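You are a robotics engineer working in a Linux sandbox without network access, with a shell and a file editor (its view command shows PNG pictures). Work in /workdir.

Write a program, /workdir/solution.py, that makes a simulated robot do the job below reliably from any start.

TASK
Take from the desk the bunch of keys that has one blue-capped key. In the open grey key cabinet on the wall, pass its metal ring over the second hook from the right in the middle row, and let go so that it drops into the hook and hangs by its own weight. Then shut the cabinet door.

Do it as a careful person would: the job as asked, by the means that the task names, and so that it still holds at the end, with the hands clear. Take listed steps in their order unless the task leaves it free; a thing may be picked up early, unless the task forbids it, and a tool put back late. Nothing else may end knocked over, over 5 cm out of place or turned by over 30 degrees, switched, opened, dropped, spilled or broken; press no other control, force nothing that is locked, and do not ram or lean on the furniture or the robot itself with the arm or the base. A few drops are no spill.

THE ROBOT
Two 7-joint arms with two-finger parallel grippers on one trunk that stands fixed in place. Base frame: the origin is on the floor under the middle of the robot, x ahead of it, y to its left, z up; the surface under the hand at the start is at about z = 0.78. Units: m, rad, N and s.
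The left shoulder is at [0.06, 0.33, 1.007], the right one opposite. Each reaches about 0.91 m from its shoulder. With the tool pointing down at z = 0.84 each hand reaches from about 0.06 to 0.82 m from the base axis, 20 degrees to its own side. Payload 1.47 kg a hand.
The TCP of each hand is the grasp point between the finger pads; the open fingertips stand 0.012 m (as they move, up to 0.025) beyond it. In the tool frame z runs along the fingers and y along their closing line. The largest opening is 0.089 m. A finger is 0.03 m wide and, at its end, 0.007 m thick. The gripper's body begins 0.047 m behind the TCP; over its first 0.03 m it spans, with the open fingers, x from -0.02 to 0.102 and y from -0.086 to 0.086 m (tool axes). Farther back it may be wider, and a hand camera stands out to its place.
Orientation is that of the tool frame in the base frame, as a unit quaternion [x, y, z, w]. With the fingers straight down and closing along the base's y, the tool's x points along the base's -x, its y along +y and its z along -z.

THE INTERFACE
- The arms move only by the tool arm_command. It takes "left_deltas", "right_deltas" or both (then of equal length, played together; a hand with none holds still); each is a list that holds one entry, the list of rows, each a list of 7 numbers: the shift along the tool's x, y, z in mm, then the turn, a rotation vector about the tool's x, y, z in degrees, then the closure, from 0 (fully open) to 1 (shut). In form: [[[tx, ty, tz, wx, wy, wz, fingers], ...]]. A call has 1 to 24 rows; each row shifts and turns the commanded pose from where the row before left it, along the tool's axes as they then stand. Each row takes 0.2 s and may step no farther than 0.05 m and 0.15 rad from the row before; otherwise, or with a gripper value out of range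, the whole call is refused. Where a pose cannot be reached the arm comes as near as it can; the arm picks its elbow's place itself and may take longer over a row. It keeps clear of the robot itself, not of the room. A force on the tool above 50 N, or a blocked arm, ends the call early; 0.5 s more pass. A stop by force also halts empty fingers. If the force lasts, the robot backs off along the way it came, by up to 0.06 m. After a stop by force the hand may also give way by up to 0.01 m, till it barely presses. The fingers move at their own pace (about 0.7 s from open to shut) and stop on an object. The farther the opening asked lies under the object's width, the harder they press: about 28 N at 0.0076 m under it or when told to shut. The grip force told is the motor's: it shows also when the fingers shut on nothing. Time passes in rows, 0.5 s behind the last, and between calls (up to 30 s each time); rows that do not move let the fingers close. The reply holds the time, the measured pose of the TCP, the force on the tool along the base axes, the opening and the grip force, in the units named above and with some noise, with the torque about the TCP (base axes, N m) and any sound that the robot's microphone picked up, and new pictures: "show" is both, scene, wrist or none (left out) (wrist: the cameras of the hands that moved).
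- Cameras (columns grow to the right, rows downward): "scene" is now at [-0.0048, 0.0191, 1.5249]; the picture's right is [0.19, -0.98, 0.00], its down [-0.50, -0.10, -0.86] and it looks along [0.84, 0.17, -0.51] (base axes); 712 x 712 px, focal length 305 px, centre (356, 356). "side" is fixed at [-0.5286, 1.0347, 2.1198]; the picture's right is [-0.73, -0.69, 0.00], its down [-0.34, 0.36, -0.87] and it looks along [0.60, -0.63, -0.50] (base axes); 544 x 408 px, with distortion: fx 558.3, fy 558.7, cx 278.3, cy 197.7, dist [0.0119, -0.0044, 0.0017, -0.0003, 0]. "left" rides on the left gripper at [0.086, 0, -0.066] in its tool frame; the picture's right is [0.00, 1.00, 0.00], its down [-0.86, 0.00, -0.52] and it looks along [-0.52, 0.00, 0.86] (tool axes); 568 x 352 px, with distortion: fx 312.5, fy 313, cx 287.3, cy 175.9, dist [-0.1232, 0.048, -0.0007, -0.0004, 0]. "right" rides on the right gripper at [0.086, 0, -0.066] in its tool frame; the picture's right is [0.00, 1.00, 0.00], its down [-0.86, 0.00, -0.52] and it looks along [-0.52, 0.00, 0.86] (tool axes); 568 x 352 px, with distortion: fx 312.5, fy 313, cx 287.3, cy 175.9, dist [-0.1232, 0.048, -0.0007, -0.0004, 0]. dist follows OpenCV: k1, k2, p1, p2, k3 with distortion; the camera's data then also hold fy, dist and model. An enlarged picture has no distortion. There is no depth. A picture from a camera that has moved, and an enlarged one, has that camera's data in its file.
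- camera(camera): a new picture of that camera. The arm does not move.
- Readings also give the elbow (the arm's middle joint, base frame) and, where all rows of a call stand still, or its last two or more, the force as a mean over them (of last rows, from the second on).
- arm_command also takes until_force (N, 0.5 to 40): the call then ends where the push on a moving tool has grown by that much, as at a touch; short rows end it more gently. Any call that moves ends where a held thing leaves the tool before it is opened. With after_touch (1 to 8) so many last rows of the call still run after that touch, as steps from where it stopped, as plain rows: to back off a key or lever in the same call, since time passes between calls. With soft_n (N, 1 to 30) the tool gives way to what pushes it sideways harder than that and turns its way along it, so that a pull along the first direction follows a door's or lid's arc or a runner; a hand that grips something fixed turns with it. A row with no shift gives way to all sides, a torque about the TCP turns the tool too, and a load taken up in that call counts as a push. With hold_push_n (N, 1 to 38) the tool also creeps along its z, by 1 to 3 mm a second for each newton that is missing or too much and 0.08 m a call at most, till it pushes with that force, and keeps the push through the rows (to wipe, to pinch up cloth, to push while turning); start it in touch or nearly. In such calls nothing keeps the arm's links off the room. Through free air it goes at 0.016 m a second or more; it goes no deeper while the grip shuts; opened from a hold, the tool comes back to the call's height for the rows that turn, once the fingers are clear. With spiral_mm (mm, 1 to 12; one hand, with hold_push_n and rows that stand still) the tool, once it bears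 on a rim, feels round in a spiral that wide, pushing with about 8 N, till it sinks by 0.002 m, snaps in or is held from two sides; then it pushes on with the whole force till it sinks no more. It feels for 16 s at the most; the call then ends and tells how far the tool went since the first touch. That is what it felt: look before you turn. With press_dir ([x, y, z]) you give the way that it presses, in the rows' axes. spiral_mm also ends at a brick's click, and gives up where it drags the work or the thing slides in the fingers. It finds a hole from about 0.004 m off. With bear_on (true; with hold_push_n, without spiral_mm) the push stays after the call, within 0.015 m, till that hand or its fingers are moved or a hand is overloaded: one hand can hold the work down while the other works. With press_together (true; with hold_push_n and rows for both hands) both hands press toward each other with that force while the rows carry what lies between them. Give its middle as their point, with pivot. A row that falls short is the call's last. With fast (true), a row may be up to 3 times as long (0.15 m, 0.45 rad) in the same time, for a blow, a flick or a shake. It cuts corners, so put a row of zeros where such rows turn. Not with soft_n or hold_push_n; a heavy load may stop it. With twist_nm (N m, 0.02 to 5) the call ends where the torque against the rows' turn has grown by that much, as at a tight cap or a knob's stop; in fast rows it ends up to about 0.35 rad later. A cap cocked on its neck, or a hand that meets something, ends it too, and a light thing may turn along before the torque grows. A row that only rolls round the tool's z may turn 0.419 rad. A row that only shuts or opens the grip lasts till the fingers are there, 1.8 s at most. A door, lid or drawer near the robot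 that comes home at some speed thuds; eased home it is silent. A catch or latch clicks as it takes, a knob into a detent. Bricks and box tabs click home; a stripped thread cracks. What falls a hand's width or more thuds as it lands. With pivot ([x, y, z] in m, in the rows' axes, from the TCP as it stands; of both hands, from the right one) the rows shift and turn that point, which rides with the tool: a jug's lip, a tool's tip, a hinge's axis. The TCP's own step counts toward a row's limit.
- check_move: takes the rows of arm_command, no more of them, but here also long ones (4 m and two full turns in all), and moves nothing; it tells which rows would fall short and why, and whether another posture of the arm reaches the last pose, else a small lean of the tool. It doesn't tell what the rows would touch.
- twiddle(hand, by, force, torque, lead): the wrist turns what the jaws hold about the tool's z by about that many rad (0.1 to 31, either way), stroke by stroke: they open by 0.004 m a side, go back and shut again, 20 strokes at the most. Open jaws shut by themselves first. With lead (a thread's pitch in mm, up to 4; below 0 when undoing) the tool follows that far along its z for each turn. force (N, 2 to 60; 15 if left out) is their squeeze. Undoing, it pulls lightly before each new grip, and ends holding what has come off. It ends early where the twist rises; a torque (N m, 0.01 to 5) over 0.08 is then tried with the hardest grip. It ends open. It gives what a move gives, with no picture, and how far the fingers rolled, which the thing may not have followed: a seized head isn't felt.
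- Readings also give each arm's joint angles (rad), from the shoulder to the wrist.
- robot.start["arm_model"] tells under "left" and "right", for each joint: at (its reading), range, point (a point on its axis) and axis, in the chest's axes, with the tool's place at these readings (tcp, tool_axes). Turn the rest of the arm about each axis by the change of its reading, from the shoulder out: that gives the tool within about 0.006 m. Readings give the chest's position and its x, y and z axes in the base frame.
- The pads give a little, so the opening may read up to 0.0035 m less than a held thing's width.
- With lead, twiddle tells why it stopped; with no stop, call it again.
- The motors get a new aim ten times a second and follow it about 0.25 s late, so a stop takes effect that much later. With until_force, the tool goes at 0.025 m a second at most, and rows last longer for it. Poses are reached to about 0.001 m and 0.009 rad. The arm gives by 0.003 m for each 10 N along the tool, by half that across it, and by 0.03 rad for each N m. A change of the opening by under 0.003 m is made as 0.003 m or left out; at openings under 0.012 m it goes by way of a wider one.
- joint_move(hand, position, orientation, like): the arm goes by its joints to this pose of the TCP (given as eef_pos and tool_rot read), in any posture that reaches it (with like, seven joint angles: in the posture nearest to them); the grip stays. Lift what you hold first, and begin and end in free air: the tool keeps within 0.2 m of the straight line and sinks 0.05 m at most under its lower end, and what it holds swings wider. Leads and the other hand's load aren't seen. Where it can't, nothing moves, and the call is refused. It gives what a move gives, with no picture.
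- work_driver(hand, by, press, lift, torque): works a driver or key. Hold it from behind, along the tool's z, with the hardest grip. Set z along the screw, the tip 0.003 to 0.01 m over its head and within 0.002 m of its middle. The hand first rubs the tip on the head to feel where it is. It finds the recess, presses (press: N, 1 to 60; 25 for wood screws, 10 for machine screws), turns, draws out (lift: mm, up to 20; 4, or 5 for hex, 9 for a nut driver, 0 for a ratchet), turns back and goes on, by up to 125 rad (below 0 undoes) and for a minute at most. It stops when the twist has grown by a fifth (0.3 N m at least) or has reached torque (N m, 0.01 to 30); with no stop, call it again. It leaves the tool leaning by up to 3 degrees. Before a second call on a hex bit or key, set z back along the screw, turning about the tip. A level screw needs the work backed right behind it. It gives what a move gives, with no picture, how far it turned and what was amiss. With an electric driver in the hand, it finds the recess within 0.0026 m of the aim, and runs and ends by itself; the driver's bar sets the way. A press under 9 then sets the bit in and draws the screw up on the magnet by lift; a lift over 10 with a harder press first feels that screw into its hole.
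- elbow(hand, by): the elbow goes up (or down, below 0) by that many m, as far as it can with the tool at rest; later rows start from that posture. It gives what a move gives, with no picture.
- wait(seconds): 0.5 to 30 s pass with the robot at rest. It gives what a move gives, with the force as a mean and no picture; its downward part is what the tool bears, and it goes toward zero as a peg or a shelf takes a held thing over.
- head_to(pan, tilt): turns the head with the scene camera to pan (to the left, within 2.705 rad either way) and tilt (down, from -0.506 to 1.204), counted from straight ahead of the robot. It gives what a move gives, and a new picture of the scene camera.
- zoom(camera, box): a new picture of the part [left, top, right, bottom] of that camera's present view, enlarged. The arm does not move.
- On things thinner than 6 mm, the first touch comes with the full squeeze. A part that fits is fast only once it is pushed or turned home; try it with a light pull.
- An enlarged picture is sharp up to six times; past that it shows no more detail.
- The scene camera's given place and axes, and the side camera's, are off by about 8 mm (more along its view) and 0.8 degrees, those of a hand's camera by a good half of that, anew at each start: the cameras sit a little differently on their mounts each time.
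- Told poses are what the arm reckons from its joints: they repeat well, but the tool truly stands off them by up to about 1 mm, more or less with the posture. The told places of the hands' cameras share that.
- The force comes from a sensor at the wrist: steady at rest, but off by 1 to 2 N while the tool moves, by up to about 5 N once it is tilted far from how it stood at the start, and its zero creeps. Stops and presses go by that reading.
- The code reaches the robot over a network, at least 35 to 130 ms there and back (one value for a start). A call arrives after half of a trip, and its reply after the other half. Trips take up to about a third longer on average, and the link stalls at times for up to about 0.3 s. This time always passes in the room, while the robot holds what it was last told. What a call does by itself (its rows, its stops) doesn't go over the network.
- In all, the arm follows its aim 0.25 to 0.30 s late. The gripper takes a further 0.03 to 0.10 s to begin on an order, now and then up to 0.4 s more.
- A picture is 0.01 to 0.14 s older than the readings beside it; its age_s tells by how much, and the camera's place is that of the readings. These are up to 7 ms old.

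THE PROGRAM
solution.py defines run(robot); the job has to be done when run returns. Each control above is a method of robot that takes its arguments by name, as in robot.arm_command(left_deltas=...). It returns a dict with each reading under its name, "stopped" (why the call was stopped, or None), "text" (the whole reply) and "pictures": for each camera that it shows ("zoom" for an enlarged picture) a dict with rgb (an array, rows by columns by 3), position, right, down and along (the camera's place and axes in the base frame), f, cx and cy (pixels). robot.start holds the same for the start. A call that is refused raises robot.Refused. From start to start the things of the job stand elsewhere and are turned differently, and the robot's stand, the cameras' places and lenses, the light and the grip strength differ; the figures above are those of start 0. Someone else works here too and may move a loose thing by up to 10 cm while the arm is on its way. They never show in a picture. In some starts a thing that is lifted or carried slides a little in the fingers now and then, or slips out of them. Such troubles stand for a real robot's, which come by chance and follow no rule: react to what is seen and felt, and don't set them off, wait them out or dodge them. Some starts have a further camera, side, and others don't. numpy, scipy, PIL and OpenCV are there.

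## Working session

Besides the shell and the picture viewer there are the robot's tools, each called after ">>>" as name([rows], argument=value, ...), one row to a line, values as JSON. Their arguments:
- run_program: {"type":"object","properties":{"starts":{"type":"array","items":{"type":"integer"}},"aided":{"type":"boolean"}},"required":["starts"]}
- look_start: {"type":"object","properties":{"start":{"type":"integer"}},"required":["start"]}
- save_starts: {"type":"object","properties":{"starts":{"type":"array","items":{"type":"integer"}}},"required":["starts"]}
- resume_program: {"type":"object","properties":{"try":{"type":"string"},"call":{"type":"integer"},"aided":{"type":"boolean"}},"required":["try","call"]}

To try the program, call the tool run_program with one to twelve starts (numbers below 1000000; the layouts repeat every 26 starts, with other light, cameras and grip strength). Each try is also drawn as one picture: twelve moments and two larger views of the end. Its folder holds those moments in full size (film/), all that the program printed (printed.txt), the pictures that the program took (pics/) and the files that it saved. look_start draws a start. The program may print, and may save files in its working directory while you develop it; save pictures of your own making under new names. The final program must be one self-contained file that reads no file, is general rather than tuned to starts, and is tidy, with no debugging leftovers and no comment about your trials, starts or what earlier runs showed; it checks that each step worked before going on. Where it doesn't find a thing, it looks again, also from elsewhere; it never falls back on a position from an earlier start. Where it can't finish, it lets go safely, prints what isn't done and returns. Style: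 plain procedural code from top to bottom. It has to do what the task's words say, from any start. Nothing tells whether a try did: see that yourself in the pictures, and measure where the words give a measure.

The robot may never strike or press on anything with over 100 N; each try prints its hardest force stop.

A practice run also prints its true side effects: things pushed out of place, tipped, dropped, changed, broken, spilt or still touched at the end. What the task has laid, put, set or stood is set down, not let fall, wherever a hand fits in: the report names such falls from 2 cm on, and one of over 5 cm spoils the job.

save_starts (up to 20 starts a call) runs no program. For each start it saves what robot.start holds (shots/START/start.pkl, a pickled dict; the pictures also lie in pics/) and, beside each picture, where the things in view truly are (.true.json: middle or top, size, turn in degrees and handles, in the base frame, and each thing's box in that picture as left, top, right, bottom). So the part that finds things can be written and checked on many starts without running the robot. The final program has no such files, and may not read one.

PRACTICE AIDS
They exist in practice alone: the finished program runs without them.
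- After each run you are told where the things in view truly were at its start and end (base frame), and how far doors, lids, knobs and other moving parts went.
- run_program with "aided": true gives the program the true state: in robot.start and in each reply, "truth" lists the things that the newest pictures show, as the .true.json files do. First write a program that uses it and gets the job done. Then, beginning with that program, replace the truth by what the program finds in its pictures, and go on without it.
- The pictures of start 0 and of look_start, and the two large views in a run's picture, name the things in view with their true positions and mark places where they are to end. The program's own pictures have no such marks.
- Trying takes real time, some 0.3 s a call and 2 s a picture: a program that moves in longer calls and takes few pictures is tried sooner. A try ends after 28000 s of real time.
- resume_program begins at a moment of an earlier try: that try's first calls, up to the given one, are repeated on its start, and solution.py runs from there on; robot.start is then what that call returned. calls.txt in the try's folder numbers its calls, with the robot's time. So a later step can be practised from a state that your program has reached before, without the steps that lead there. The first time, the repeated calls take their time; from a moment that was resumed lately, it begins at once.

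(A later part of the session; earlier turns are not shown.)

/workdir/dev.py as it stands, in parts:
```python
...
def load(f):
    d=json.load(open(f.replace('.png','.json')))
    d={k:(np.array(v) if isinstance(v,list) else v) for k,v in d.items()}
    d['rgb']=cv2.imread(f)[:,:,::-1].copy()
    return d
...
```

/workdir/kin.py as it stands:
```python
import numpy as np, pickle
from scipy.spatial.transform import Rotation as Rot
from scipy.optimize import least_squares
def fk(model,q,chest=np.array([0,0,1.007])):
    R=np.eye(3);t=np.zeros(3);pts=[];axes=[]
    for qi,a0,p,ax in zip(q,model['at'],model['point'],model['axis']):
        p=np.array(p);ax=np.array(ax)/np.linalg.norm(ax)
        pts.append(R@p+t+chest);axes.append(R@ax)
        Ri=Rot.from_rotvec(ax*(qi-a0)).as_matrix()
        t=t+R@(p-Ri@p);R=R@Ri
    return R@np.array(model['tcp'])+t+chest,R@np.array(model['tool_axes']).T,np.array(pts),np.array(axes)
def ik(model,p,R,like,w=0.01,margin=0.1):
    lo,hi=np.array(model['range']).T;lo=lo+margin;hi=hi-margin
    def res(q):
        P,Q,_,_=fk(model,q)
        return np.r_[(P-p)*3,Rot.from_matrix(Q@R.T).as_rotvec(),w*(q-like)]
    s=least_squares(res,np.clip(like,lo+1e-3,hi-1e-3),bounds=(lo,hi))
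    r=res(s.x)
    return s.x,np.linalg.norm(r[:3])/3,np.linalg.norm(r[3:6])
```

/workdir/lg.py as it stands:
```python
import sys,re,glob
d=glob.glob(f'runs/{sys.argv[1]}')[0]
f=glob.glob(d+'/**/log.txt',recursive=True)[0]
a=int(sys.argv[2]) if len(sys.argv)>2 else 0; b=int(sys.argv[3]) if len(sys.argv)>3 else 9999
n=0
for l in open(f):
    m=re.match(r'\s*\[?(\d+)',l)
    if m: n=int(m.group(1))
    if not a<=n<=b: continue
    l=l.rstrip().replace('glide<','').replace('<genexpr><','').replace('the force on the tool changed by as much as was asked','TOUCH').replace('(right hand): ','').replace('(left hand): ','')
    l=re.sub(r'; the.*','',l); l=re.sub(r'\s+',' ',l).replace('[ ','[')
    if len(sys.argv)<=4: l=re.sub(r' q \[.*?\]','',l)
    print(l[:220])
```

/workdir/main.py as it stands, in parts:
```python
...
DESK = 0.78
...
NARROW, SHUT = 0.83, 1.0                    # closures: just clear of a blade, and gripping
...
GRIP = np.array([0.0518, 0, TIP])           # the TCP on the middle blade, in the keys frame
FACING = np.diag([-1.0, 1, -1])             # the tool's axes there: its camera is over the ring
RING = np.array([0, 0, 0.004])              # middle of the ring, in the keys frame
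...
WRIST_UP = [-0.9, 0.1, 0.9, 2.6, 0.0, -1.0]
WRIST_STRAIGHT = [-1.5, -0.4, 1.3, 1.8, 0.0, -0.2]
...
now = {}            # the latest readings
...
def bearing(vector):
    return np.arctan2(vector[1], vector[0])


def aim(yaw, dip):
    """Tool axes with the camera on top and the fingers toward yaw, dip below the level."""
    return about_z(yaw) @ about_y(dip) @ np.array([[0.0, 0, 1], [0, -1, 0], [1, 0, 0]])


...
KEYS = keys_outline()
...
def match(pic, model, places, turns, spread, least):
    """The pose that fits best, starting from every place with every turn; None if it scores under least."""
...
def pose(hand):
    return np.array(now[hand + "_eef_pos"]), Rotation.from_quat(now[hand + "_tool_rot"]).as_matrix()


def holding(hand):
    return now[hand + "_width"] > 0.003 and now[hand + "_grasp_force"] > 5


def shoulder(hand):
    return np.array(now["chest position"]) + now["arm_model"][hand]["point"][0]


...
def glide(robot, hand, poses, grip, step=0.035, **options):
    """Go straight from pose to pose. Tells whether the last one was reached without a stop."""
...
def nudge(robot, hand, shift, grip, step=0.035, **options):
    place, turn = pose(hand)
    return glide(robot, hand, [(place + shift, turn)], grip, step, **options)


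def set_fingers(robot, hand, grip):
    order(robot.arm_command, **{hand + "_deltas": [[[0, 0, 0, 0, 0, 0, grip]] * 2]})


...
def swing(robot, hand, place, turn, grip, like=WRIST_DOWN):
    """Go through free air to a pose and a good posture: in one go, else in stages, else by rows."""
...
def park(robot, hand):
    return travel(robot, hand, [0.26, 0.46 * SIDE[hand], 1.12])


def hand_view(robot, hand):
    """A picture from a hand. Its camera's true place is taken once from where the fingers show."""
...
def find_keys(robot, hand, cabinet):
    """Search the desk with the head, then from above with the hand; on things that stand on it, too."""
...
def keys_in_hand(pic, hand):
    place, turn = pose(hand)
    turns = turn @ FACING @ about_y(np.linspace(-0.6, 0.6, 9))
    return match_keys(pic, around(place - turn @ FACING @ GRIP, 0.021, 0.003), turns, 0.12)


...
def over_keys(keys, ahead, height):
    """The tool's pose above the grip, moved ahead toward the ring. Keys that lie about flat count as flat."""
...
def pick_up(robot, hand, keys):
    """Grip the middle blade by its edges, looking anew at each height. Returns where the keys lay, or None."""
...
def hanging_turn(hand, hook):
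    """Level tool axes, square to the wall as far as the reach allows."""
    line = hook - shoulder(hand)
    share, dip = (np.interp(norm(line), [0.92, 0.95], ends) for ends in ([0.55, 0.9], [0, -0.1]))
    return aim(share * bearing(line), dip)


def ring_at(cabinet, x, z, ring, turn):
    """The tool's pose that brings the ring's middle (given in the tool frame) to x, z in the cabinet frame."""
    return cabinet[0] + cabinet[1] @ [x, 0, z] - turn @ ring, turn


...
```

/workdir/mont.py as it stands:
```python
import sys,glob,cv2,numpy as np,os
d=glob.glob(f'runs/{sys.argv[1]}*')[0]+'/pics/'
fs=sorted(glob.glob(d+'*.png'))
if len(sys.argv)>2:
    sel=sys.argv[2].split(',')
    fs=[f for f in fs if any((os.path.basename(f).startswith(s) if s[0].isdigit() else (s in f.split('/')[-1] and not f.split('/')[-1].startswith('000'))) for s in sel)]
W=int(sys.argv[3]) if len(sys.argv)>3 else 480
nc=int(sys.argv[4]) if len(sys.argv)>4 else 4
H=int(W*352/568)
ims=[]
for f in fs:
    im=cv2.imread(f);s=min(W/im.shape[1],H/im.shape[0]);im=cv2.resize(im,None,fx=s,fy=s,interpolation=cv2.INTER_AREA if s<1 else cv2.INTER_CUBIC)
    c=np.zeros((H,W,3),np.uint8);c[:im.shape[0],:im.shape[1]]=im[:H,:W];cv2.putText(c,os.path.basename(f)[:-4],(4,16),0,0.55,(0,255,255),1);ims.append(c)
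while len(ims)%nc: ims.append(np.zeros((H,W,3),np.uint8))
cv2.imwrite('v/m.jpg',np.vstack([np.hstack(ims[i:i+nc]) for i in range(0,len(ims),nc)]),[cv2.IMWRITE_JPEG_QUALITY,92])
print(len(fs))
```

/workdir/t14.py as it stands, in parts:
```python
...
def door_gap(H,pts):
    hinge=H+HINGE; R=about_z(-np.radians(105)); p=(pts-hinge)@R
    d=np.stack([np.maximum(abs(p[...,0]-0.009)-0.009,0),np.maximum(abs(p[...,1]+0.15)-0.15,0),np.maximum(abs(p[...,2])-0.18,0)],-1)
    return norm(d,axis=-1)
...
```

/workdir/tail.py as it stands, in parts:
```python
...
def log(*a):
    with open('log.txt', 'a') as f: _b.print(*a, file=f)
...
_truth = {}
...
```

View /workdir/runs/014_start30/film.png

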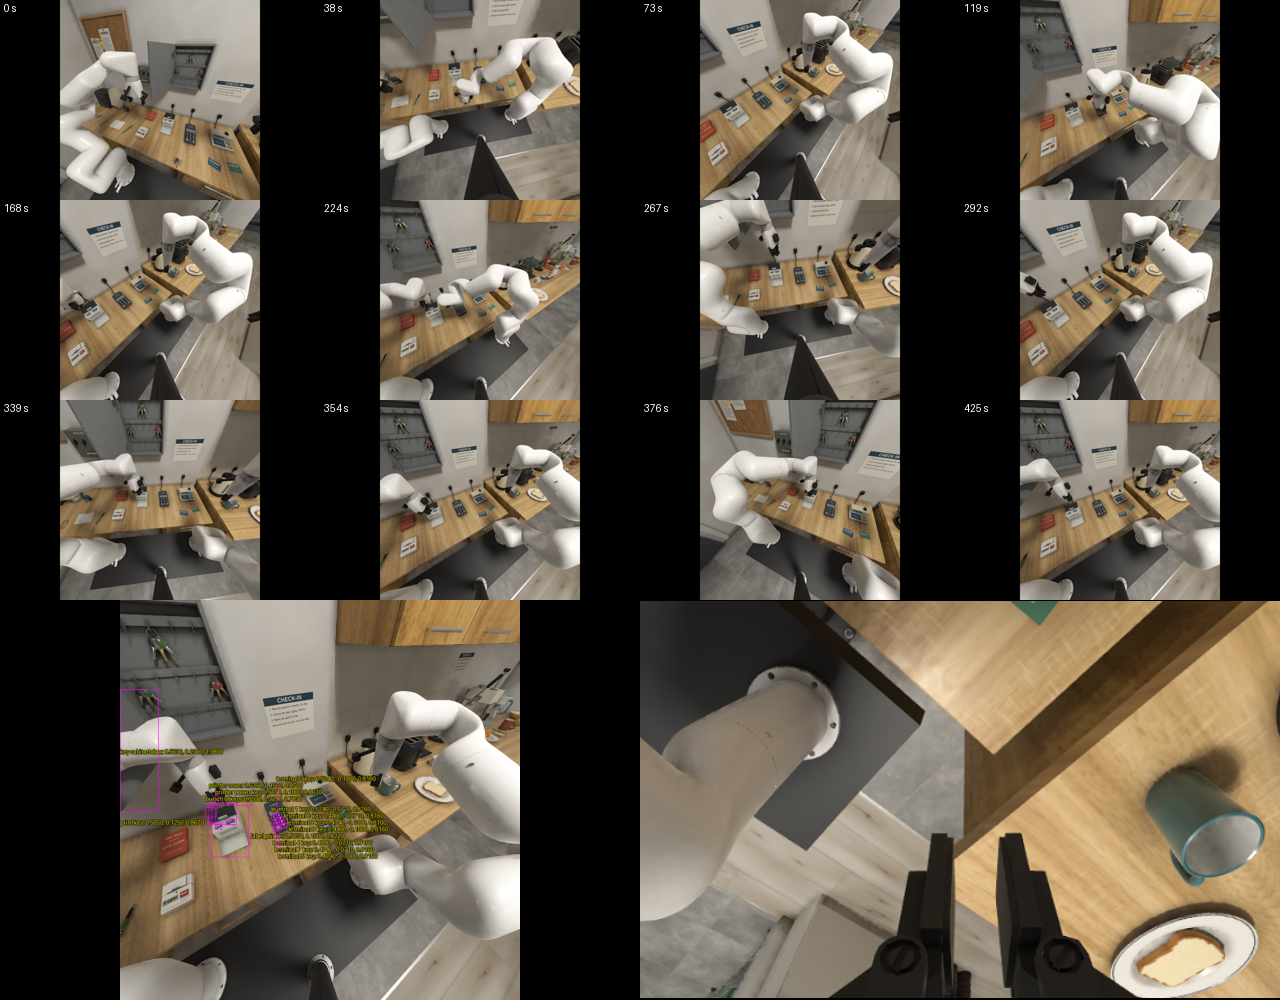

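```bash
cd /workdir && python3 - <<'E'
import glob,re
for f in sorted(glob.glob('runs/0[01][0149]_*/log.txt')):
    out=[];last=None
    for l in open(f):
        m=re.search(r'\[(\d+)\] KEYS .*inhand \[(.*?)\] \[(.*?)\]',l)
        if m:
            p=[float(x) for x in m.group(2).split()]; r=[float(x) for x in m.group(3).split()]
            if p[2]>15: continue
            z=float(re.search(r's \[(.*?)\]',l).group(1).split()[2])
            v=(p[0],p[2],r[1])
            if z<900: last=v; out.append('|'); continue
            if max(abs(v[0]-last[0]),abs(v[1]-last[1]),abs(v[2]-last[2])/2)>1.3: out.append(f'[{m.group(1)}] x{v[0]} z{v[1]} ry{v[2]}')
            last=v
        elif 'left the tool' in l or 'thud' in l:
            m=re.match(r'\s*(\d+)\s+([\d.]+) (\S+) [lr] \[(.*?)\]',l); out.append(f"DROP@{m.group(1)}({m.group(3).split('<')[-1]},z{float(m.group(4).split(',')[2]):.2f})")
    print(f.split('/')[1],' '.join(out))
E
python3 lg.py 014_start8 15 20; ls runs/014_start30/pics | sed -n 9,40p | grep png | tr '\n' ' '
```

```text
010_start10 |
010_start11 |
010_start12 | DROP@20(hang,z1.19) | [40] x-4.5 z-0.1 ry-2.3
010_start3 |
010_start4 | DROP@17(pick_up,z0.85) | DROP@32(hang,z1.15) | DROP@50(swing,z0.98) | [70] x1.2 z-0.9 ry-3.8
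010_start5 |
010_start6 | DROP@17(pick_up,z0.85) | DROP@30(nudge,z0.94) | DROP@48(swing,z0.97) | DROP@79(pick_up,z0.84)
010_start7 | DROP@20(hang,z1.10) | [40] x-5.1 z1.0 ry-2.6
010_start8 | DROP@20(hang,z1.09) | DROP@36(pick_up,z0.84) | DROP@49(nudge,z0.94) | DROP@68(hang,z1.04) | DROP@84(pick_up,z0.84) | DROP@96(pick_up,z0.84) | DROP@111(hang,z1.26) | DROP@130(hang,z1.22) | [152] x-3.0 z0.4 ry-1.4
010_start9 | DROP@20(hang,z1.12) | [40] x-0.1 z0.3 ry-7.6 [42] x-2.5 z2.2 ry-7.7 [44] x-1.7 z0.7 ry-9.0
011_start0 |
011_start10 |
011_start6 | DROP@17(pick_up,z0.91) | [33] x-1.0 z0.4 ry-3.8 DROP@37(put_back,z0.98) | [61] x-1.3 z0.5 ry0.7
011_start8 | DROP@17(pick_up,z0.90) |
014_start0 |
014_start27 |
014_start30 | [31] x-5.6 z6.7 ry2.5 DROP@32(carry,z1.39)
014_start33 |
014_start6 | [21] x1.3 z0.2 ry-5.2 [25] x-1.5 z0.4 ry-6.0
014_start8 | DROP@18(pick_up,z0.92) | [33] x-0.7 z0.9 ry-7.5
 15 26.2 nudge<pinch<pick_up r [0.3193, 0.0306, 0.8051] F [-0.1, 0.0, 0.2] w 0.0147 g 0.1
 16 27.4 set_fingers<pinch<pick_up r [0.3193, 0.0306, 0.805] F [0.0, 0.1, 0.3] w 0.0088 g 27.9
 17 28.8 pinch<pick_up r [0.3192, 0.0311, 0.906] F [0.4, 0.1, 0.4] w 0.008 g 0.1
 18 30.1 pick_up r [0.3198, 0.0308, 0.9154] F [-0.2, 0.3, 0.2] w 0.0147 g 0.0 heard: thud
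 19 31.0 by_joints<swing<pick_up r [0.3414, 0.0182, 0.9159] F [-0.2, 0.1, 0.2] w 0.0147 g 0.1
 [20] KEYS 0.56/0.4 0.9s [365.7 4.4 781.7] rot [-1.7 -0.7 148. ] ERR [3.1 -0. 1.8]
001_scene.png 002_zoom.png 005_scene.png 006_zoom.png 010_right.png 014_right.png 017_right.png 020_right.png 022_right.png 026_right.png 029_right.png 039_right.png 046_scene.png 047_zoom.png 048_scene.png 049_zoom.png 
```

```bash
cd /workdir && python3 mont.py 014_start30 029,039 852 2; sed -n 27,34p runs/014_start30/calls.txt; python3 lg.py 014_start8 28 40
```

```text
2
27 40.7 s arm_command
28 42.8 s joint_move
29 44.7 s joint_move
30 46.9 s joint_move
31 47.0 s camera
32 48.7 s arm_command
33 50.0 s arm_command
34 52.5 s joint_move
 28 42.4 set_fingers<pinch<pick_up r [0.3207, 0.0323, 0.8053] F [-0.3, 0.1, 0.1] w 0.0088 g 28.2
 29 43.8 pinch<pick_up r [0.3202, 0.0321, 0.9055] F [0.1, -0.2, 0.1] w 0.0083 g 27.7
REFUSED call it found no way there; nothing moved
 30 46.3 by_joints<swing<carry r [0.3508, 0.0304, 0.9741] F [-0.3, 0.0, -1.0] w 0.0083 g 27.3
 31 48.2 by_joints<swing<carry r [0.3718, 0.0301, 1.02] F [-0.4, 0.2, -1.7] w 0.0083 g 27.7
 32 50.1 by_joints<swing<carry r [0.6114, -0.0592, 1.3823] F [-1.1, 0.2, -1.2] w 0.0083 g 28.0
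 [33] CAB 0.38/0.22 0.7s [767.7 -51.2 1390.8] rot [0.2 -0.5 0.6] ERR [1.7 1.8 2.8]
 [33] KEYS 0.59/0.4 1.0s [643.3 -53.1 1429.7] rot [113.7 10.3 -129.8] inhand [-0.7 -0.8 0.9] [1.6 -7.5 -0.5]
 34 52.3 carry r [0.6901, -0.0568, 1.351] F [-0.6, 0.5, -1.3] w 0.0083 g 28.1
 [35] CAB 0.39/0.22 0.8s [766.6 -51.8 1390.3] rot [0.1 -0.8 0.6] ERR [0.6 1.2 2.3]
 [35] KEYS 0.55/0.4 1.1s [722.2 -50. 1397.9] rot [112.1 12.1 -129.4] inhand [-0.8 -0.7 0.8] [0.1 -8.1 -0.6]
 36 54.5 hang r [0.7108, -0.058, 1.3474] F [-0.9, 0.8, -1.3] w 0.0083 g 27.7
 [37] CAB 0.39/0.22 0.5s [766.5 -52. 1390.3] rot [0.1 -0.8 0.5] ERR [0.5 1. 2.3]
 [37] KEYS 0.56/0.4 1.0s [743. -51.4 1394.5] rot [112.1 12.3 -129. ] inhand [-0.7 -0.3 0.9] [-0.4 -8. -0.5]
 38 58.1 hang r [0.7362, -0.0582, 1.3402] F [-0.9, 0.2, -1.1] w 0.0083 g 27.5
 [39] CAB 0.38/0.22 0.4s [765.6 -52.5 1390.2] rot [0.1 -0.9 0.3] ERR [-0.4 0.5 2.2]
 [39] KEYS 0.60/0.4 0.6s [767.8 -52. 1387.5] rot [112. 12.5 -129. ] inhand [-0.5 0. 0.2] [-0.6 -8.1 -0.6]
 40 61.6 nudge<ring_on_hook<hang r [0.7364, -0.0585, 1.3328] F [-1.4, -0.1, 0.1] w 0.0083 g 27.7 in row 10 TOUCH
```

View /workdir/v/m.jpg

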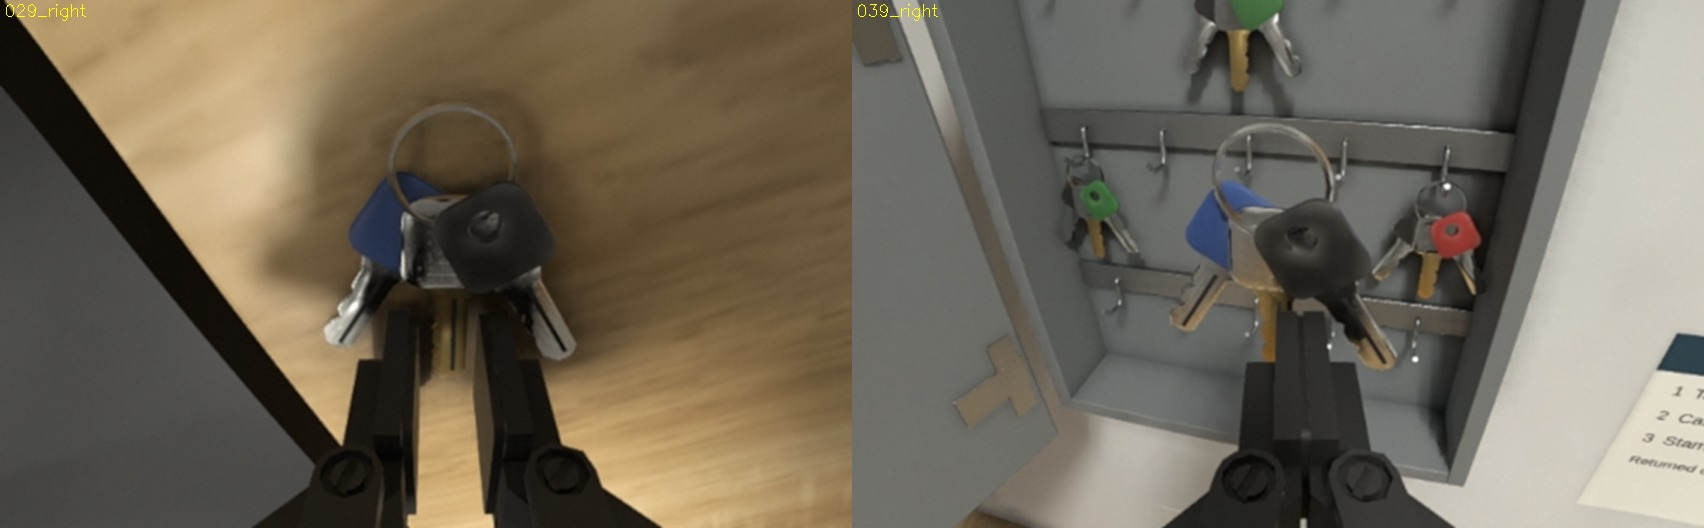

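```bash
cd /workdir && cat > exp2.py <<'E'

def pinch(robot, hand, keys):
    glide(robot, hand, [over_keys(keys, 0, 0.012)], NARROW, until_force=5)
    glide(robot, hand, [over_keys(keys, 0, -0.005)], NARROW, 0.0015, until_force=3)
    place, turn = pose(hand)
    nudge(robot, hand, -0.0003 * turn[:, 2], NARROW)
    set_fingers(robot, hand, SHUT)
    return holding(hand)

def run(robot):
    now.update(robot.start)
    H=[np.array(t['top']) for t in robot.start['truth'] if t['name']=='middle fourth key hook'][0]; _truth['H']=H
    cabinet=(H,np.eye(3)); hand='right'
    park(robot,'left')
    for _ in range(3):
        keys=find_keys(robot,hand,cabinet); keys=pick_up(robot,hand,keys)
        if keys: break
        park(robot,hand)
    place,turn=pose(hand); z=place[2]
    T=aim(0,np.pi/2); edge=H[0]-0.545
    mid=np.array([edge+0.07,np.clip(place[1],-0.1,0.05),z+0.003])
    glide(robot,hand,[(place+[0,0,0.003],turn),(mid,turn),(mid,T),(mid-[0.04,0,0],T)],SHUT,0.02)
    keys_in_hand(hand_view(robot,hand),hand)
    glide(robot,hand,[(np.array([edge-0.019,mid[1],z+0.003]),T),(np.array([edge-0.019,mid[1],z]),T)],SHUT,0.01)
    keys_in_hand(hand_view(robot,hand),hand)
    set_fingers(robot,hand,NARROW)
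    nudge(robot,hand,[0,0,-0.010],NARROW,0.002,until_force=3)
    keys_in_hand(hand_view(robot,hand),hand)
    set_fingers(robot,hand,SHUT)
    p=pose(hand)[0]
    glide(robot,hand,[(p+[0,0,0.016],T),(p+[0.08,0,0.02],T)],SHUT,0.02)
    keys_in_hand(hand_view(robot,hand),hand)
    low = np.array([H[0] - 0.41, 0.03, DESK + 0.24]); TH=hanging_turn(hand,H)
    nudge(robot,hand,[0,0,0.08],SHUT)
    keys_in_hand(hand_view(robot,hand),hand)
    for i in range(7):
        if not holding(hand): break
        swing(robot, hand, low, aim(bearing(low - shoulder(hand)), 0.25), SHUT, WRIST_UP)
        keys_in_hand(hand_view(robot,hand),hand)
        if not holding(hand): break
        swing(robot, hand, *ring_at(cabinet, -0.15, 0.05, FACING @ (RING - GRIP), TH), SHUT, WRIST_STRAIGHT)
        keys_in_hand(hand_view(robot,hand),hand)
E
cat main.py tail.py exp2.py > solution.py
```

```text
(no output)
```

>>> run_program(starts=[8,30,6], aided=true)

```text
start 8: the program ran to its end; ended at 76 s after 55 calls; force stops 0; side effects: key bunch is still touched; picture: runs/015_start8/film.png
truly, at the start (base frame, m): bunch of keys middle [0.343, 0.015, 0.783], turned 148.0 degrees; middle fourth key hook top [0.766, -0.053, 1.388], turned -90.0 degrees; key cabinet door middle [0.563, 0.18, 1.38], turned to 105.0 degrees (shut 0.0, open 105.0); right code wheel middle [0.713, 0.39, 1.308], turned to 0.0 degrees (shut 0.0, open 300.0); middle code wheel middle [0.713, 0.45, 1.308], turned to 0.0 degrees (shut 0.0, open 300.0); key safe door middle [0.723, 0.449, 1.283], turned to 0.0 degrees (shut 0.0, open 110.0); alarm test key middle [0.355, 0.302, 0.806], slid to -0.0 (shut 0.0, open 0.002); alarm battery flap middle [0.407, 0.33, 0.805], turned to -0.0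 degrees (shut 0.0, open 110.0); left code wheel middle [0.713, 0.51, 1.308], turned to 0.0 degrees (shut 0.0, open 300.0); carbon monoxide alarm middle [0.375, 0.33, 0.792], turned -90.0 degrees; alkaline battery middle [0.399, 0.328, 0.791], turned -90.0 degrees; key card middle [0.34, -0.34, 0.781], turned -104.0 degrees
truly, at the end (base frame, m): bunch of keys middle [0.639, -0.049, 1.399], turned -171.0 degrees; middle fourth key hook top [0.766, -0.053, 1.388], turned -90.0 degrees; key cabinet door middle [0.563, 0.18, 1.38], turned to 105.0 degrees (shut 0.0, open 105.0); bunch of keys middle [0.766, -0.105, 1.357], turned -145.0 degrees; bunch of keys middle [0.766, 0.0, 1.467], turned -145.0 degrees; bunch of keys middle [0.766, 0.105, 1.357], turned -145.0 degrees; pen middle [0.36, 0.5, 0.785], turned -20.0 degrees; alarm test key middle [0.355, 0.302, 0.806], slid to -0.0 (shut 0.0, open 0.002); carbon monoxide alarm middle [0.375, 0.33, 0.792], turned -90.0 degrees; alarm battery flap middle [0.407, 0.33, 0.805], turned to -0.0 degrees (shut 0.0, open 110.0); alkaline battery middle [0.399, 0.328, 0.791], turned -90.0 degrees; guest registration card middle [0.37, 0.66, 0.78], turned -86.0 degrees
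truly, parts that move: key cabinet door turns from 0 (shut) to 105 (open) degrees: 105 at the start, 105 to 105 on the way, 105 at the end; right code wheel turns from 0 (shut) to 300 (open) degrees: 0 at the start, 0 to 0 on the way, 0 at the end; middle code wheel turns from 0 (shut) to 300 (open) degrees: 0 at the start, 0 to 0 on the way, 0 at the end; key safe door turns from 0 (shut) to 110 (open) degrees: 0 at the start, 0 to 0 on the way, 0 at the end; alarm test key slides from 0 (shut) to 2 (open) mm: -0 at the start, -0 to -0 on the way, -0 at the end; alarm battery flap turns from 0 (shut) to 110 (open) degrees: -0 at the start, -0 to -0 on the way, -0 at the end; left code wheel turns from 0 (shut) to 300 (open) degrees: 0 at the start, 0 to 0 on the way, 0 at the end; terminal C key slides from 0 (shut) to 2 (open) mm: -0 at the start, -0 to -0 on the way, -0 at the end

start 30: the program ran to its end; ended at 45 s after 33 calls; force stops 0; side effects: none; picture: runs/015_start30/film.png
truly, at the start (base frame, m): bunch of keys middle [0.254, -0.012, 0.783], turned -122.0 degrees; middle fourth key hook top [0.766, -0.003, 1.388], turned -90.0 degrees; key cabinet door middle [0.563, 0.23, 1.38], turned to 105.0 degrees (shut 0.0, open 105.0); right code wheel middle [0.713, 0.44, 1.308], turned to 0.0 degrees (shut 0.0, open 300.0); alarm test key middle [0.355, 0.352, 0.806], slid to -0.0 (shut 0.0, open 0.002); middle code wheel middle [0.713, 0.5, 1.308], turned to 0.0 degrees (shut 0.0, open 300.0); key safe door middle [0.723, 0.499, 1.283], turned to 0.0 degrees (shut 0.0, open 110.0); alarm battery flap middle [0.407, 0.38, 0.805], turned to -0.0 degrees (shut 0.0, open 110.0); carbon monoxide alarm middle [0.375, 0.38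, 0.792], turned -90.0 degrees; alkaline battery middle [0.399, 0.378, 0.791], turned -90.0 degrees
truly, at the end (base frame, m): bunch of keys middle [0.246, -0.094, 0.783], turned 179.0 degrees; middle fourth key hook top [0.766, -0.003, 1.388], turned -90.0 degrees; key cabinet door middle [0.563, 0.23, 1.38], turned to 105.0 degrees (shut 0.0, open 105.0); terminal 0 key middle [0.449, -0.1, 0.816], slid to -0.0 (shut 0.0, open 0.002); terminal C key middle [0.449, -0.071, 0.816], slid to -0.0 (shut 0.0, open 0.002); terminal OK key middle [0.449, -0.129, 0.816], slid to -0.0 (shut 0.0, open 0.002); terminal 8 key middle [0.474, -0.1, 0.816], slid to -0.0 (shut 0.0, open 0.002); terminal 7 key middle [0.474, -0.071, 0.816], slid to -0.0 (shut 0.0, open 0.002); terminal 9 key middle [0.474, -0.129, 0.816], slid to -0.0 (shut 0.0, open 0.002); terminal 5 key middle [0.499, -0.1, 0.816], slid to -0.0 (shut 0.0, open 0.002); key card middle [0.34, -0.29, 0.781], turned -104.0 degrees; terminal 4 key middle [0.499, -0.071, 0.816], slid to -0.0 (shut 0.0, open 0.002); terminal 6 key middle [0.499, -0.129, 0.816], slid to -0.0 (shut 0.0, open 0.002); terminal 2 key middle [0.524, -0.1, 0.816], slid to -0.0 (shut 0.0, open 0.002); terminal 1 key middle [0.524, -0.071, 0.816], slid to -0.0 (shut 0.0, open 0.002); terminal 3 key middle [0.524, -0.129, 0.816], slid to -0.0 (shut 0.0, open 0.002)
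truly, parts that move: key cabinet door turns from 0 (shut) to 105 (open) degrees: 105 at the start, 105 to 105 on the way, 105 at the end; right code wheel turns from 0 (shut) to 300 (open) degrees: 0 at the start, 0 to 0 on the way, 0 at the end; alarm test key slides from 0 (shut) to 2 (open) mm: -0 at the start, -0 to -0 on the way, -0 at the end; middle code wheel turns from 0 (shut) to 300 (open) degrees: 0 at the start, 0 to 0 on the way, 0 at the end; key safe door turns from 0 (shut) to 110 (open) degrees: 0 at the start, 0 to 0 on the way, 0 at the end; alarm battery flap turns from 0 (shut) to 110 (open) degrees: -0 at the start, -0 to -0 on the way, -0 at the end; terminal 0 key slides from 0 (shut) to 2 (open) mm: -0 at the start, -0 to -0 on the way, -0 at the end; terminal C key slides from 0 (shut) to 2 (open) mm: -0 at the start, -0 to -0 on the way, -0 at the end

start 6: the program ran to its end; ended at 87 s after 54 calls; force stops 0; side effects: key bunch is still touched; picture: runs/015_start6/film.png
truly, at the start (base frame, m): bunch of keys middle [0.369, 0.032, 0.783], turned 19.0 degrees; middle fourth key hook top [0.816, 0.047, 1.388], turned -90.0 degrees; key cabinet door middle [0.613, 0.28, 1.38], turned to 105.0 degrees (shut 0.0, open 105.0); alarm test key middle [0.405, 0.402, 0.806], slid to -0.0 (shut 0.0, open 0.002)
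truly, at the end (base frame, m): bunch of keys middle [0.692, 0.053, 1.4], turned -166.0 degrees; middle fourth key hook top [0.816, 0.047, 1.388], turned -90.0 degrees; key cabinet door middle [0.613, 0.28, 1.38], turned to 105.0 degrees (shut 0.0, open 105.0); bunch of keys middle [0.816, -0.005, 1.357], turned -145.0 degrees; bunch of keys middle [0.816, 0.1, 1.467], turned -145.0 degrees; bunch of keys middle [0.816, 0.205, 1.357], turned -145.0 degrees; alarm test key middle [0.405, 0.402, 0.806], slid to -0.0 (shut 0.0, open 0.002); carbon monoxide alarm middle [0.425, 0.43, 0.792], turned -90.0 degrees; alarm battery flap middle [0.457, 0.43, 0.805], turned to -0.0 degrees (shut 0.0, open 110.0); alkaline battery middle [0.449, 0.428, 0.791], turned -90.0 degrees; pen middle [0.41, 0.6, 0.785], turned -20.0 degrees
truly, parts that move: key cabinet door turns from 0 (shut) to 105 (open) degrees: 105 at the start, 105 to 105 on the way, 105 at the end; alarm test key slides from 0 (shut) to 2 (open) mm: -0 at the start, -0 to -0 on the way, -0 at the end; alarm battery flap turns from 0 (shut) to 110 (open) degrees: -0 at the start, -0 to -0 on the way, -0 at the end; terminal OK key slides from 0 (shut) to 2 (open) mm: -0 at the start, -0 to -0 on the way, -0 at the end; terminal 0 key slides from 0 (shut) to 2 (open) mm: -0 at the start, -0 to -0 on the way, -0 at the end; terminal C key slides from 0 (shut) to 2 (open) mm: -0 at the start, -0 to -0 on the way, -0 at the end; terminal 9 key slides from 0 (shut) to 2 (open) mm: -0 at the start, -0 to -0 on the way, -0 at the end; terminal 8 key slides from 0 (shut) to 2 (open) mm: -0 at the start, -0 to -0 on the way, -0 at the end
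```

```bash
cd /workdir; for s in 8 30 6; do echo == $s; python3 lg.py 015_start$s 15 200 | sed -E 's/KEYS ([0-9.]+).*inhand/K \1/; s/ F \[.*\] w/ w/' | grep -v REFUSED | cut -c1-120; done
```

```text
== 8
 [15] K 0.59 [0.2 -0.3 0.3] [-0.8 -0.3 -0.8]
 16 27.5 glide r [0.202, 0.0323, 0.8053] w 0.0083 g 27.9
 [17] K 0.64 [0.4 -0.3 -0.2] [-0.7 -0.5 -0.7]
 18 29.3 set_fingers r [0.2023, 0.0324, 0.8054] w 0.0147 g 0.0
 19 30.4 nudge r [0.2023, 0.0324, 0.8053] w 0.0144 g 0.0 in row 3 TOUCH
 [20] K 0.63 [0.3 -0.4 -0.1] [-0.4 -0.3 -0.6]
 21 32.3 set_fingers r [0.2023, 0.0324, 0.8053] w 0.0083 g 28.1
 22 34.0 glide r [0.2834, 0.032, 0.8245] w 0.0083 g 28.4
 [23] K 0.61 [0.8 -0.8 -0.5] [0.1 -1. -0.7]
 24 36.0 nudge r [0.2817, 0.0322, 0.906] w 0.0083 g 28.0
 [25] K 0.71 [0.5 -0.8 0.4] [-0.2 -0.9 -0.7]
 26 38.9 by_joints<swing r [0.3267, 0.0309, 0.9752] w 0.0088 g 28.6
 27 40.7 by_joints<swing r [0.3566, 0.0302, 1.02] w 0.0088 g 27.7
 [28] K 0.64 [0.8 -0.3 0.4] [-1.1 -7.1 -0.9]
 29 43.4 by_joints<swing r [0.5961, -0.0574, 1.3871] w 0.0083 g 28.0
 [30] K 0.60 [1.3 -0.4 -0.2] [0.1 -8.2 -0.7]
 31 46.2 by_joints<swing r [0.3556, 0.0297, 1.0197] w 0.0083 g 28.2
 [32] K 0.65 [-0.3 -0.5 1. ] [-0.4 -11.3 -0.9]
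 33 48.9 by_joints<swing r [0.5955, -0.0573, 1.3864] w 0.0083 g 27.9
 [34] K 0.61 [-0.1 -0.4 1.1] [0.2 -12.1 -0.5]
 35 51.7 by_joints<swing r [0.3562, 0.0296, 1.0191] w 0.0083 g 27.4
 [36] K 0.65 [1.4 -0.5 1. ] [-0.2 -15.2 -0.8]
 37 54.5 by_joints<swing r [0.5952, -0.0569, 1.3866] w 0.0083 g 28.4
 [38] K 0.62 [1. -0.4 1.3] [0.1 -16.3 -0.6]
 39 57.2 by_joints<swing r [0.3557, 0.0298, 1.0198] w 0.0083 g 28.1
 [40] K 0.68 [3.2 -0.3 2.3] [-1.1 -23.3 -1. ]
 41 59.9 by_joints<swing r [0.5951, -0.0561, 1.3866] w 0.0083 g 27.5
 [42] K 0.68 [2.8 1. 3.6] [-2.7 -26. -1.3]
 43 62.8 by_joints<swing r [0.3561, 0.0296, 1.0195] w 0.0083 g 27.7
 [44] K 0.69 [5.3 0.7 4.2] [-2.7 -31.7 -1.4]
 45 65.5 by_joints<swing r [0.5956, -0.0567, 1.3868] w 0.0083 g 27.9
 [46] K 0.66 [5.1 0.2 3.9] [-2.4 -32.1 -1.3]
 47 68.2 by_joints<swing r [0.3558, 0.0292, 1.0198] w 0.0083 g 27.8
 [48] K 0.69 [5.9 0.4 5.4] [-2.2 -35.3 -1.1]
 49 71.0 by_joints<swing r [0.5947, -0.0572, 1.3866] w 0.0083 g 27.9
 [50] K 0.68 [5.4 0.3 5.9] [-1.8 -36.3 -1.1]
 51 73.7 by_joints<swing r [0.3556, 0.0302, 1.0194] w 0.0083 g 27.8
 [52] K 0.64 [6.5 -0.8 6.8] [-0.9 -40.7 -0.7]
 53 76.4 by_joints<swing r [0.5953, -0.0575, 1.3864] w 0.0083 g 27.3
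 [54] K 0.45 [-20.9 2.8 31.4] [-7. 4.2 -0. ]
== 30
 15 21.1 pick_up r [0.2899, -0.1116, 0.8934] w 0.0148 g 0.0
 16 24.5 pick_up r [0.2897, -0.1125, 0.8243] w 0.0148 g 0.0
 [17] K 0.58 [0.5 0.1 18.3] [-0.6 -0.3 0.2]
 18 25.6 pinch<pick_up r [0.2896, -0.1116, 0.8187] w 0.0148 g 0.1
 19 28.4 pinch<pick_up r [0.2896, -0.112, 0.8056] w 0.0148 g 0.2 in row 11 TOUCH
 20 29.2 nudge<pinch<pick_up r [0.2896, -0.1119, 0.8056] w 0.0148 g 0.0
 21 30.4 set_fingers<pinch<pick_up r [0.2898, -0.1117, 0.8056] w 0.0088 g 28.3
 22 33.6 glide r [0.2511, -0.1004, 0.8091] w 0.0088 g 27.9
 [23] K 0.66 [0.6 -0.4 -0.2] [0.3 -0.6 -0.5]
 24 36.5 glide r [0.2021, -0.0994, 0.8075] w 0.0 g 22.8 in row 6 the held thing left the tool
 [25] K 0.62 [12. 0.6 3.7] [-3.4 3.4 -0.1]
 26 38.5 set_fingers r [0.2024, -0.0994, 0.8082] w 0.0148 g 0.0
 27 39.5 nudge r [0.2023, -0.0994, 0.8083] w 0.0148 g 0.0 in row 2 TOUCH
 [28] K 0.68 [12.4 -7.8 4.4] [-3.2 3.5 -0. ]
 29 41.5 set_fingers r [0.2023, -0.0992, 0.8083] w 0.0 g 22.8
 30 43.3 glide r [0.2827, -0.0993, 0.8282] w 0.0 g 22.5
 [31] KEYS 0.15/0.4 0.7s
 32 45.3 nudge r [0.2819, -0.0996, 0.9083] w 0.0 g 22.8
 [33] KEYS 0.19/0.4 0.8s
== 6
 15 25.1 glide r [0.342, 0.0426, 0.8102] w 0.0084 g 27.8 right hand out of reach, approached as far as the arm can: row 
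 [16] K 0.61 [-0. -0.5 0.2] [0.5 -1.2 -0.7]
 17 26.8 glide r [0.3419, 0.0427, 0.8101] w 0.0084 g 28.0 right hand out of reach, approached as far as the arm can: row
 [18] K 0.61 [0. -0.4 0.2] [0.5 -1. -0.6]
 19 28.8 set_fingers r [0.3419, 0.0427, 0.8101] w 0.0148 g 0.1
 20 30.3 nudge r [0.3419, 0.0425, 0.8061] w 0.0144 g 0.1 in row 4 TOUCH
 [21] K 0.65 [-0.7 -0.9 0. ] [0.8 -0.4 -0.4]
 22 32.3 set_fingers r [0.342, 0.0425, 0.8061] w 0.0088 g 28.5
 23 33.1 glide r [0.342, 0.0425, 0.8061] w 0.0088 g 27.8 right hand out of reach, approached as far as the arm can: row 
 [24] K 0.63 [-0.6 -1. 0.1] [0.5 -0.3 -0.6]
 25 35.2 nudge r [0.3417, 0.042, 0.8865] w 0.0088 g 27.9
 [26] K 0.68 [-1. -0.7 0.2] [0.2 -0.4 -0.7]
 27 41.3 by_joints<swing r [0.4063, 0.0297, 1.0205] w 0.0084 g 28.1
 [28] K 0.69 [3.6 -0.1 1. ] [-0.4 -12.1 -0.7]
 29 44.8 by_joints<swing r [0.6474, 0.0418, 1.3859] w 0.0084 g 27.8
 [30] K 0.66 [4.1 -0.3 0.3] [-0. -13.9 -0.5]
 31 48.2 by_joints<swing r [0.406, 0.0298, 1.02] w 0.0084 g 27.0
 [32] K 0.71 [3.8 -0.6 0.6] [-0.4 -12.2 -0.7]
 33 51.9 by_joints<swing r [0.6473, 0.0414, 1.3856] w 0.0084 g 27.5
 [34] K 0.65 [4.3 -0.6 0.6] [-0.2 -14. -0.6]
 35 55.4 by_joints<swing r [0.4056, 0.0303, 1.0193] w 0.0084 g 28.1
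 [36] K 0.70 [4.1 -0.1 1. ] [-0.4 -15.7 -0.7]
 37 58.8 by_joints<swing r [0.6469, 0.0413, 1.3861] w 0.0084 g 28.4
 [38] K 0.68 [4.6 0.4 1.4] [-0.8 -16.5 -0.7]
 39 62.3 by_joints<swing r [0.4052, 0.0303, 1.0194] w 0.0084 g 28.0
 [40] K 0.69 [4. 0.7 2.4] [-2.1 -18.9 -1.2]
 41 65.8 by_joints<swing r [0.6471, 0.0413, 1.386] w 0.0084 g 27.7
 [42] K 0.73 [4.4 0.4 3. ] [-3.4 -23.5 -1.2]
 43 69.3 by_joints<swing r [0.4058, 0.0297, 1.0199] w 0.0084 g 27.9
 [44] K 0.71 [7.3 0.2 3.8] [-1.3 -32.7 -0.9]
 45 72.8 by_joints<swing r [0.6474, 0.0418, 1.3861] w 0.0084 g 27.9
 [46] K 0.68 [7.1 0.5 4.4] [-1.8 -34.5 -0.9]
 47 76.4 by_joints<swing r [0.4061, 0.0295, 1.0195] w 0.0084 g 27.7
 [48] K 0.67 [8.7 -0.2 5.5] [-1.8 -39.4 -0.9]
 49 79.9 by_joints<swing r [0.6467, 0.0416, 1.3856] w 0.0084 g 27.5
 [50] K 0.46 [-17.6 2.9 28.5] [-7. 0.8 -0.5]
 51 83.5 by_joints<swing r [0.4058, 0.0297, 1.0196] w 0.0084 g 27.8
 [52] K 0.55 [9.3 0.6 8.2] [-2. -46.4 -1. ]
 53 87.0 by_joints<swing r [0.6467, 0.0418, 1.3852] w 0.0084 g 28.0
 [54] KEYS 0.38/0.4 0.8s
```

```bash
cd /workdir && cat > t20.py <<'E'
from t14 import *
np.set_printoptions(precision=3,suppress=True,linewidth=220)
H=np.array([0.766,-0.003,1.388])
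m=now['arm_model']['left']
print(np.array(m['point'])); print(np.array(m['axis'])); print(m['tcp'], m['at'])
for q,p in (([0.2,0.2,0.2,1.8,-0.4,1.1,0.6],[0.5883, 0.165, 0.9676]),([0.3,0.4,0.2,1.2,0.1,1.5,1.4],[0.5838, 0.0712, 1.073]),([0.4,-0.1,0,1.9,0.1,1.3,1.6],[0.4628, 0.1128, 1.0309]),([0.3,0.3,0.1,1.4,0,1.5,1.9],[0.5636, 0.0895, 1.068]),([0.4,-0.2,0,2,0.1,1.3,1.5],[0.436, 0.1297, 1.0338])):
    q=np.array(q,float); r=least_squares(lambda x:np.r_[(fk(m,x)[0]-p)*100,x-q],q); q=r.x
    P,Q,pts,ax=fk(m,q)
    print('q',q); 
    ch=np.vstack([pts[3:],P-0.247*Q[:,2],P])
    for name,a,b in (('3-5',pts[3],pts[5]),('3-4',pts[3],pts[4]),('4-5',pts[4],pts[5]),('5-6',pts[5],pts[6]),('6-tcp',pts[6],P)):
        g=door_gap(H,np.linspace(a,b,21)); print('   ',name,a,g.min().round(3),g.argmin())
E
python3 t20.py; cat > show2.py <<'E'
import pickle,numpy as np,glob,json
s={}
for f in glob.glob('shots/4/pics/*.true.json'):
    t=json.load(open(f)); t=t if isinstance(t,list) else t.get('things',t)
    for x in t: s[x['name']+str(x.get('centre',x.get('top')))]=x
for x in s.values():
    if 'size' in x and 'centre' in x and x['centre'][2]<1 and max(x['size'])>0.04: print(x['name'],np.round(np.array(x['centre'])-[0.766,-0.003,0.78],3),x['size'],x.get('turn',x.get('yaw')))
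E
python3 show2.py
```

```text
left -1.00000877
right 1.00000146
[[0.06  0.33  0.   ]
 [0.06  0.33  0.   ]
 [0.048 0.558 0.183]
 [0.078 0.532 0.218]
 [0.274 0.385 0.47 ]
 [0.274 0.385 0.47 ]
 [0.327 0.33  0.373]]
[[ 0.     0.    -1.   ]
 [ 0.999  0.051  0.   ]
 [ 0.04  -0.779 -0.626]
 [ 0.824  0.38  -0.42 ]
 [-0.566  0.589 -0.577]
 [ 0.722  0.692 -0.002]
 [-0.001  0.003  1.   ]]
[0.3268, 0.3298, 0.2232] [1.51983, -0.89396, -0.56933, 1.69122, -0.53843, 2.18288, -2.33473]
q [ 0.216  0.227  0.216  1.799 -0.396  1.083  0.6  ]
    3-5 [0.171 0.294 1.281] 0.072 14
    3-4 [0.171 0.294 1.281] 0.072 14
    4-5 [0.481 0.149 1.202] 0.09 0
    5-6 [0.481 0.149 1.202] 0.09 1
    6-tcp [0.561 0.129 1.11 ] 0.126 0
q [0.27  0.404 0.174 1.221 0.087 1.522 1.4  ]
    3-5 [0.214 0.278 1.256] 0.065 11
    3-4 [0.214 0.278 1.256] 0.065 11
    4-5 [0.53  0.137 1.317] 0.088 0
    5-6 [0.53  0.137 1.317] 0.088 0
    6-tcp [0.593 0.092 1.221] 0.115 0
q [ 0.421 -0.06   0.022  1.924  0.109  1.296  1.6  ]
    3-5 [0.091 0.315 1.303] 0.089 18
    3-4 [0.091 0.315 1.303] 0.089 18
    4-5 [0.408 0.165 1.278] 0.093 19
    5-6 [0.408 0.165 1.278] 0.093 0
    6-tcp [0.472 0.126 1.18 ] 0.116 0
q [0.326 0.296 0.124 1.376 0.011 1.478 1.9  ]
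    3-5 [0.186 0.281 1.272] 0.079 12
    3-4 [0.186 0.281 1.272] 0.079 12
    4-5 [0.501 0.132 1.315] 0.101 15
    5-6 [0.501 0.132 1.315] 0.101 0
    6-tcp [0.567 0.096 1.218] 0.119 0
q [ 0.417 -0.166  0.018  2.027  0.107  1.3    1.5  ]
    3-5 [0.063 0.328 1.305] 0.086 20
    3-4 [0.063 0.328 1.305] 0.086 20
    4-5 [0.381 0.18  1.281] 0.086 15
    5-6 [0.381 0.18  1.281] 0.086 0
    6-tcp [0.445 0.142 1.183] 0.107 0
bunch of keys [-0.512 -0.009  0.003] [0.07, 0.064, 0.007] -122.0
carbon monoxide alarm [-0.391  0.383  0.012] [0.1, 0.11, 0.024] -90.0
alkaline battery [-0.367  0.381  0.011] [0.05, 0.014, 0.014] -90.0
```

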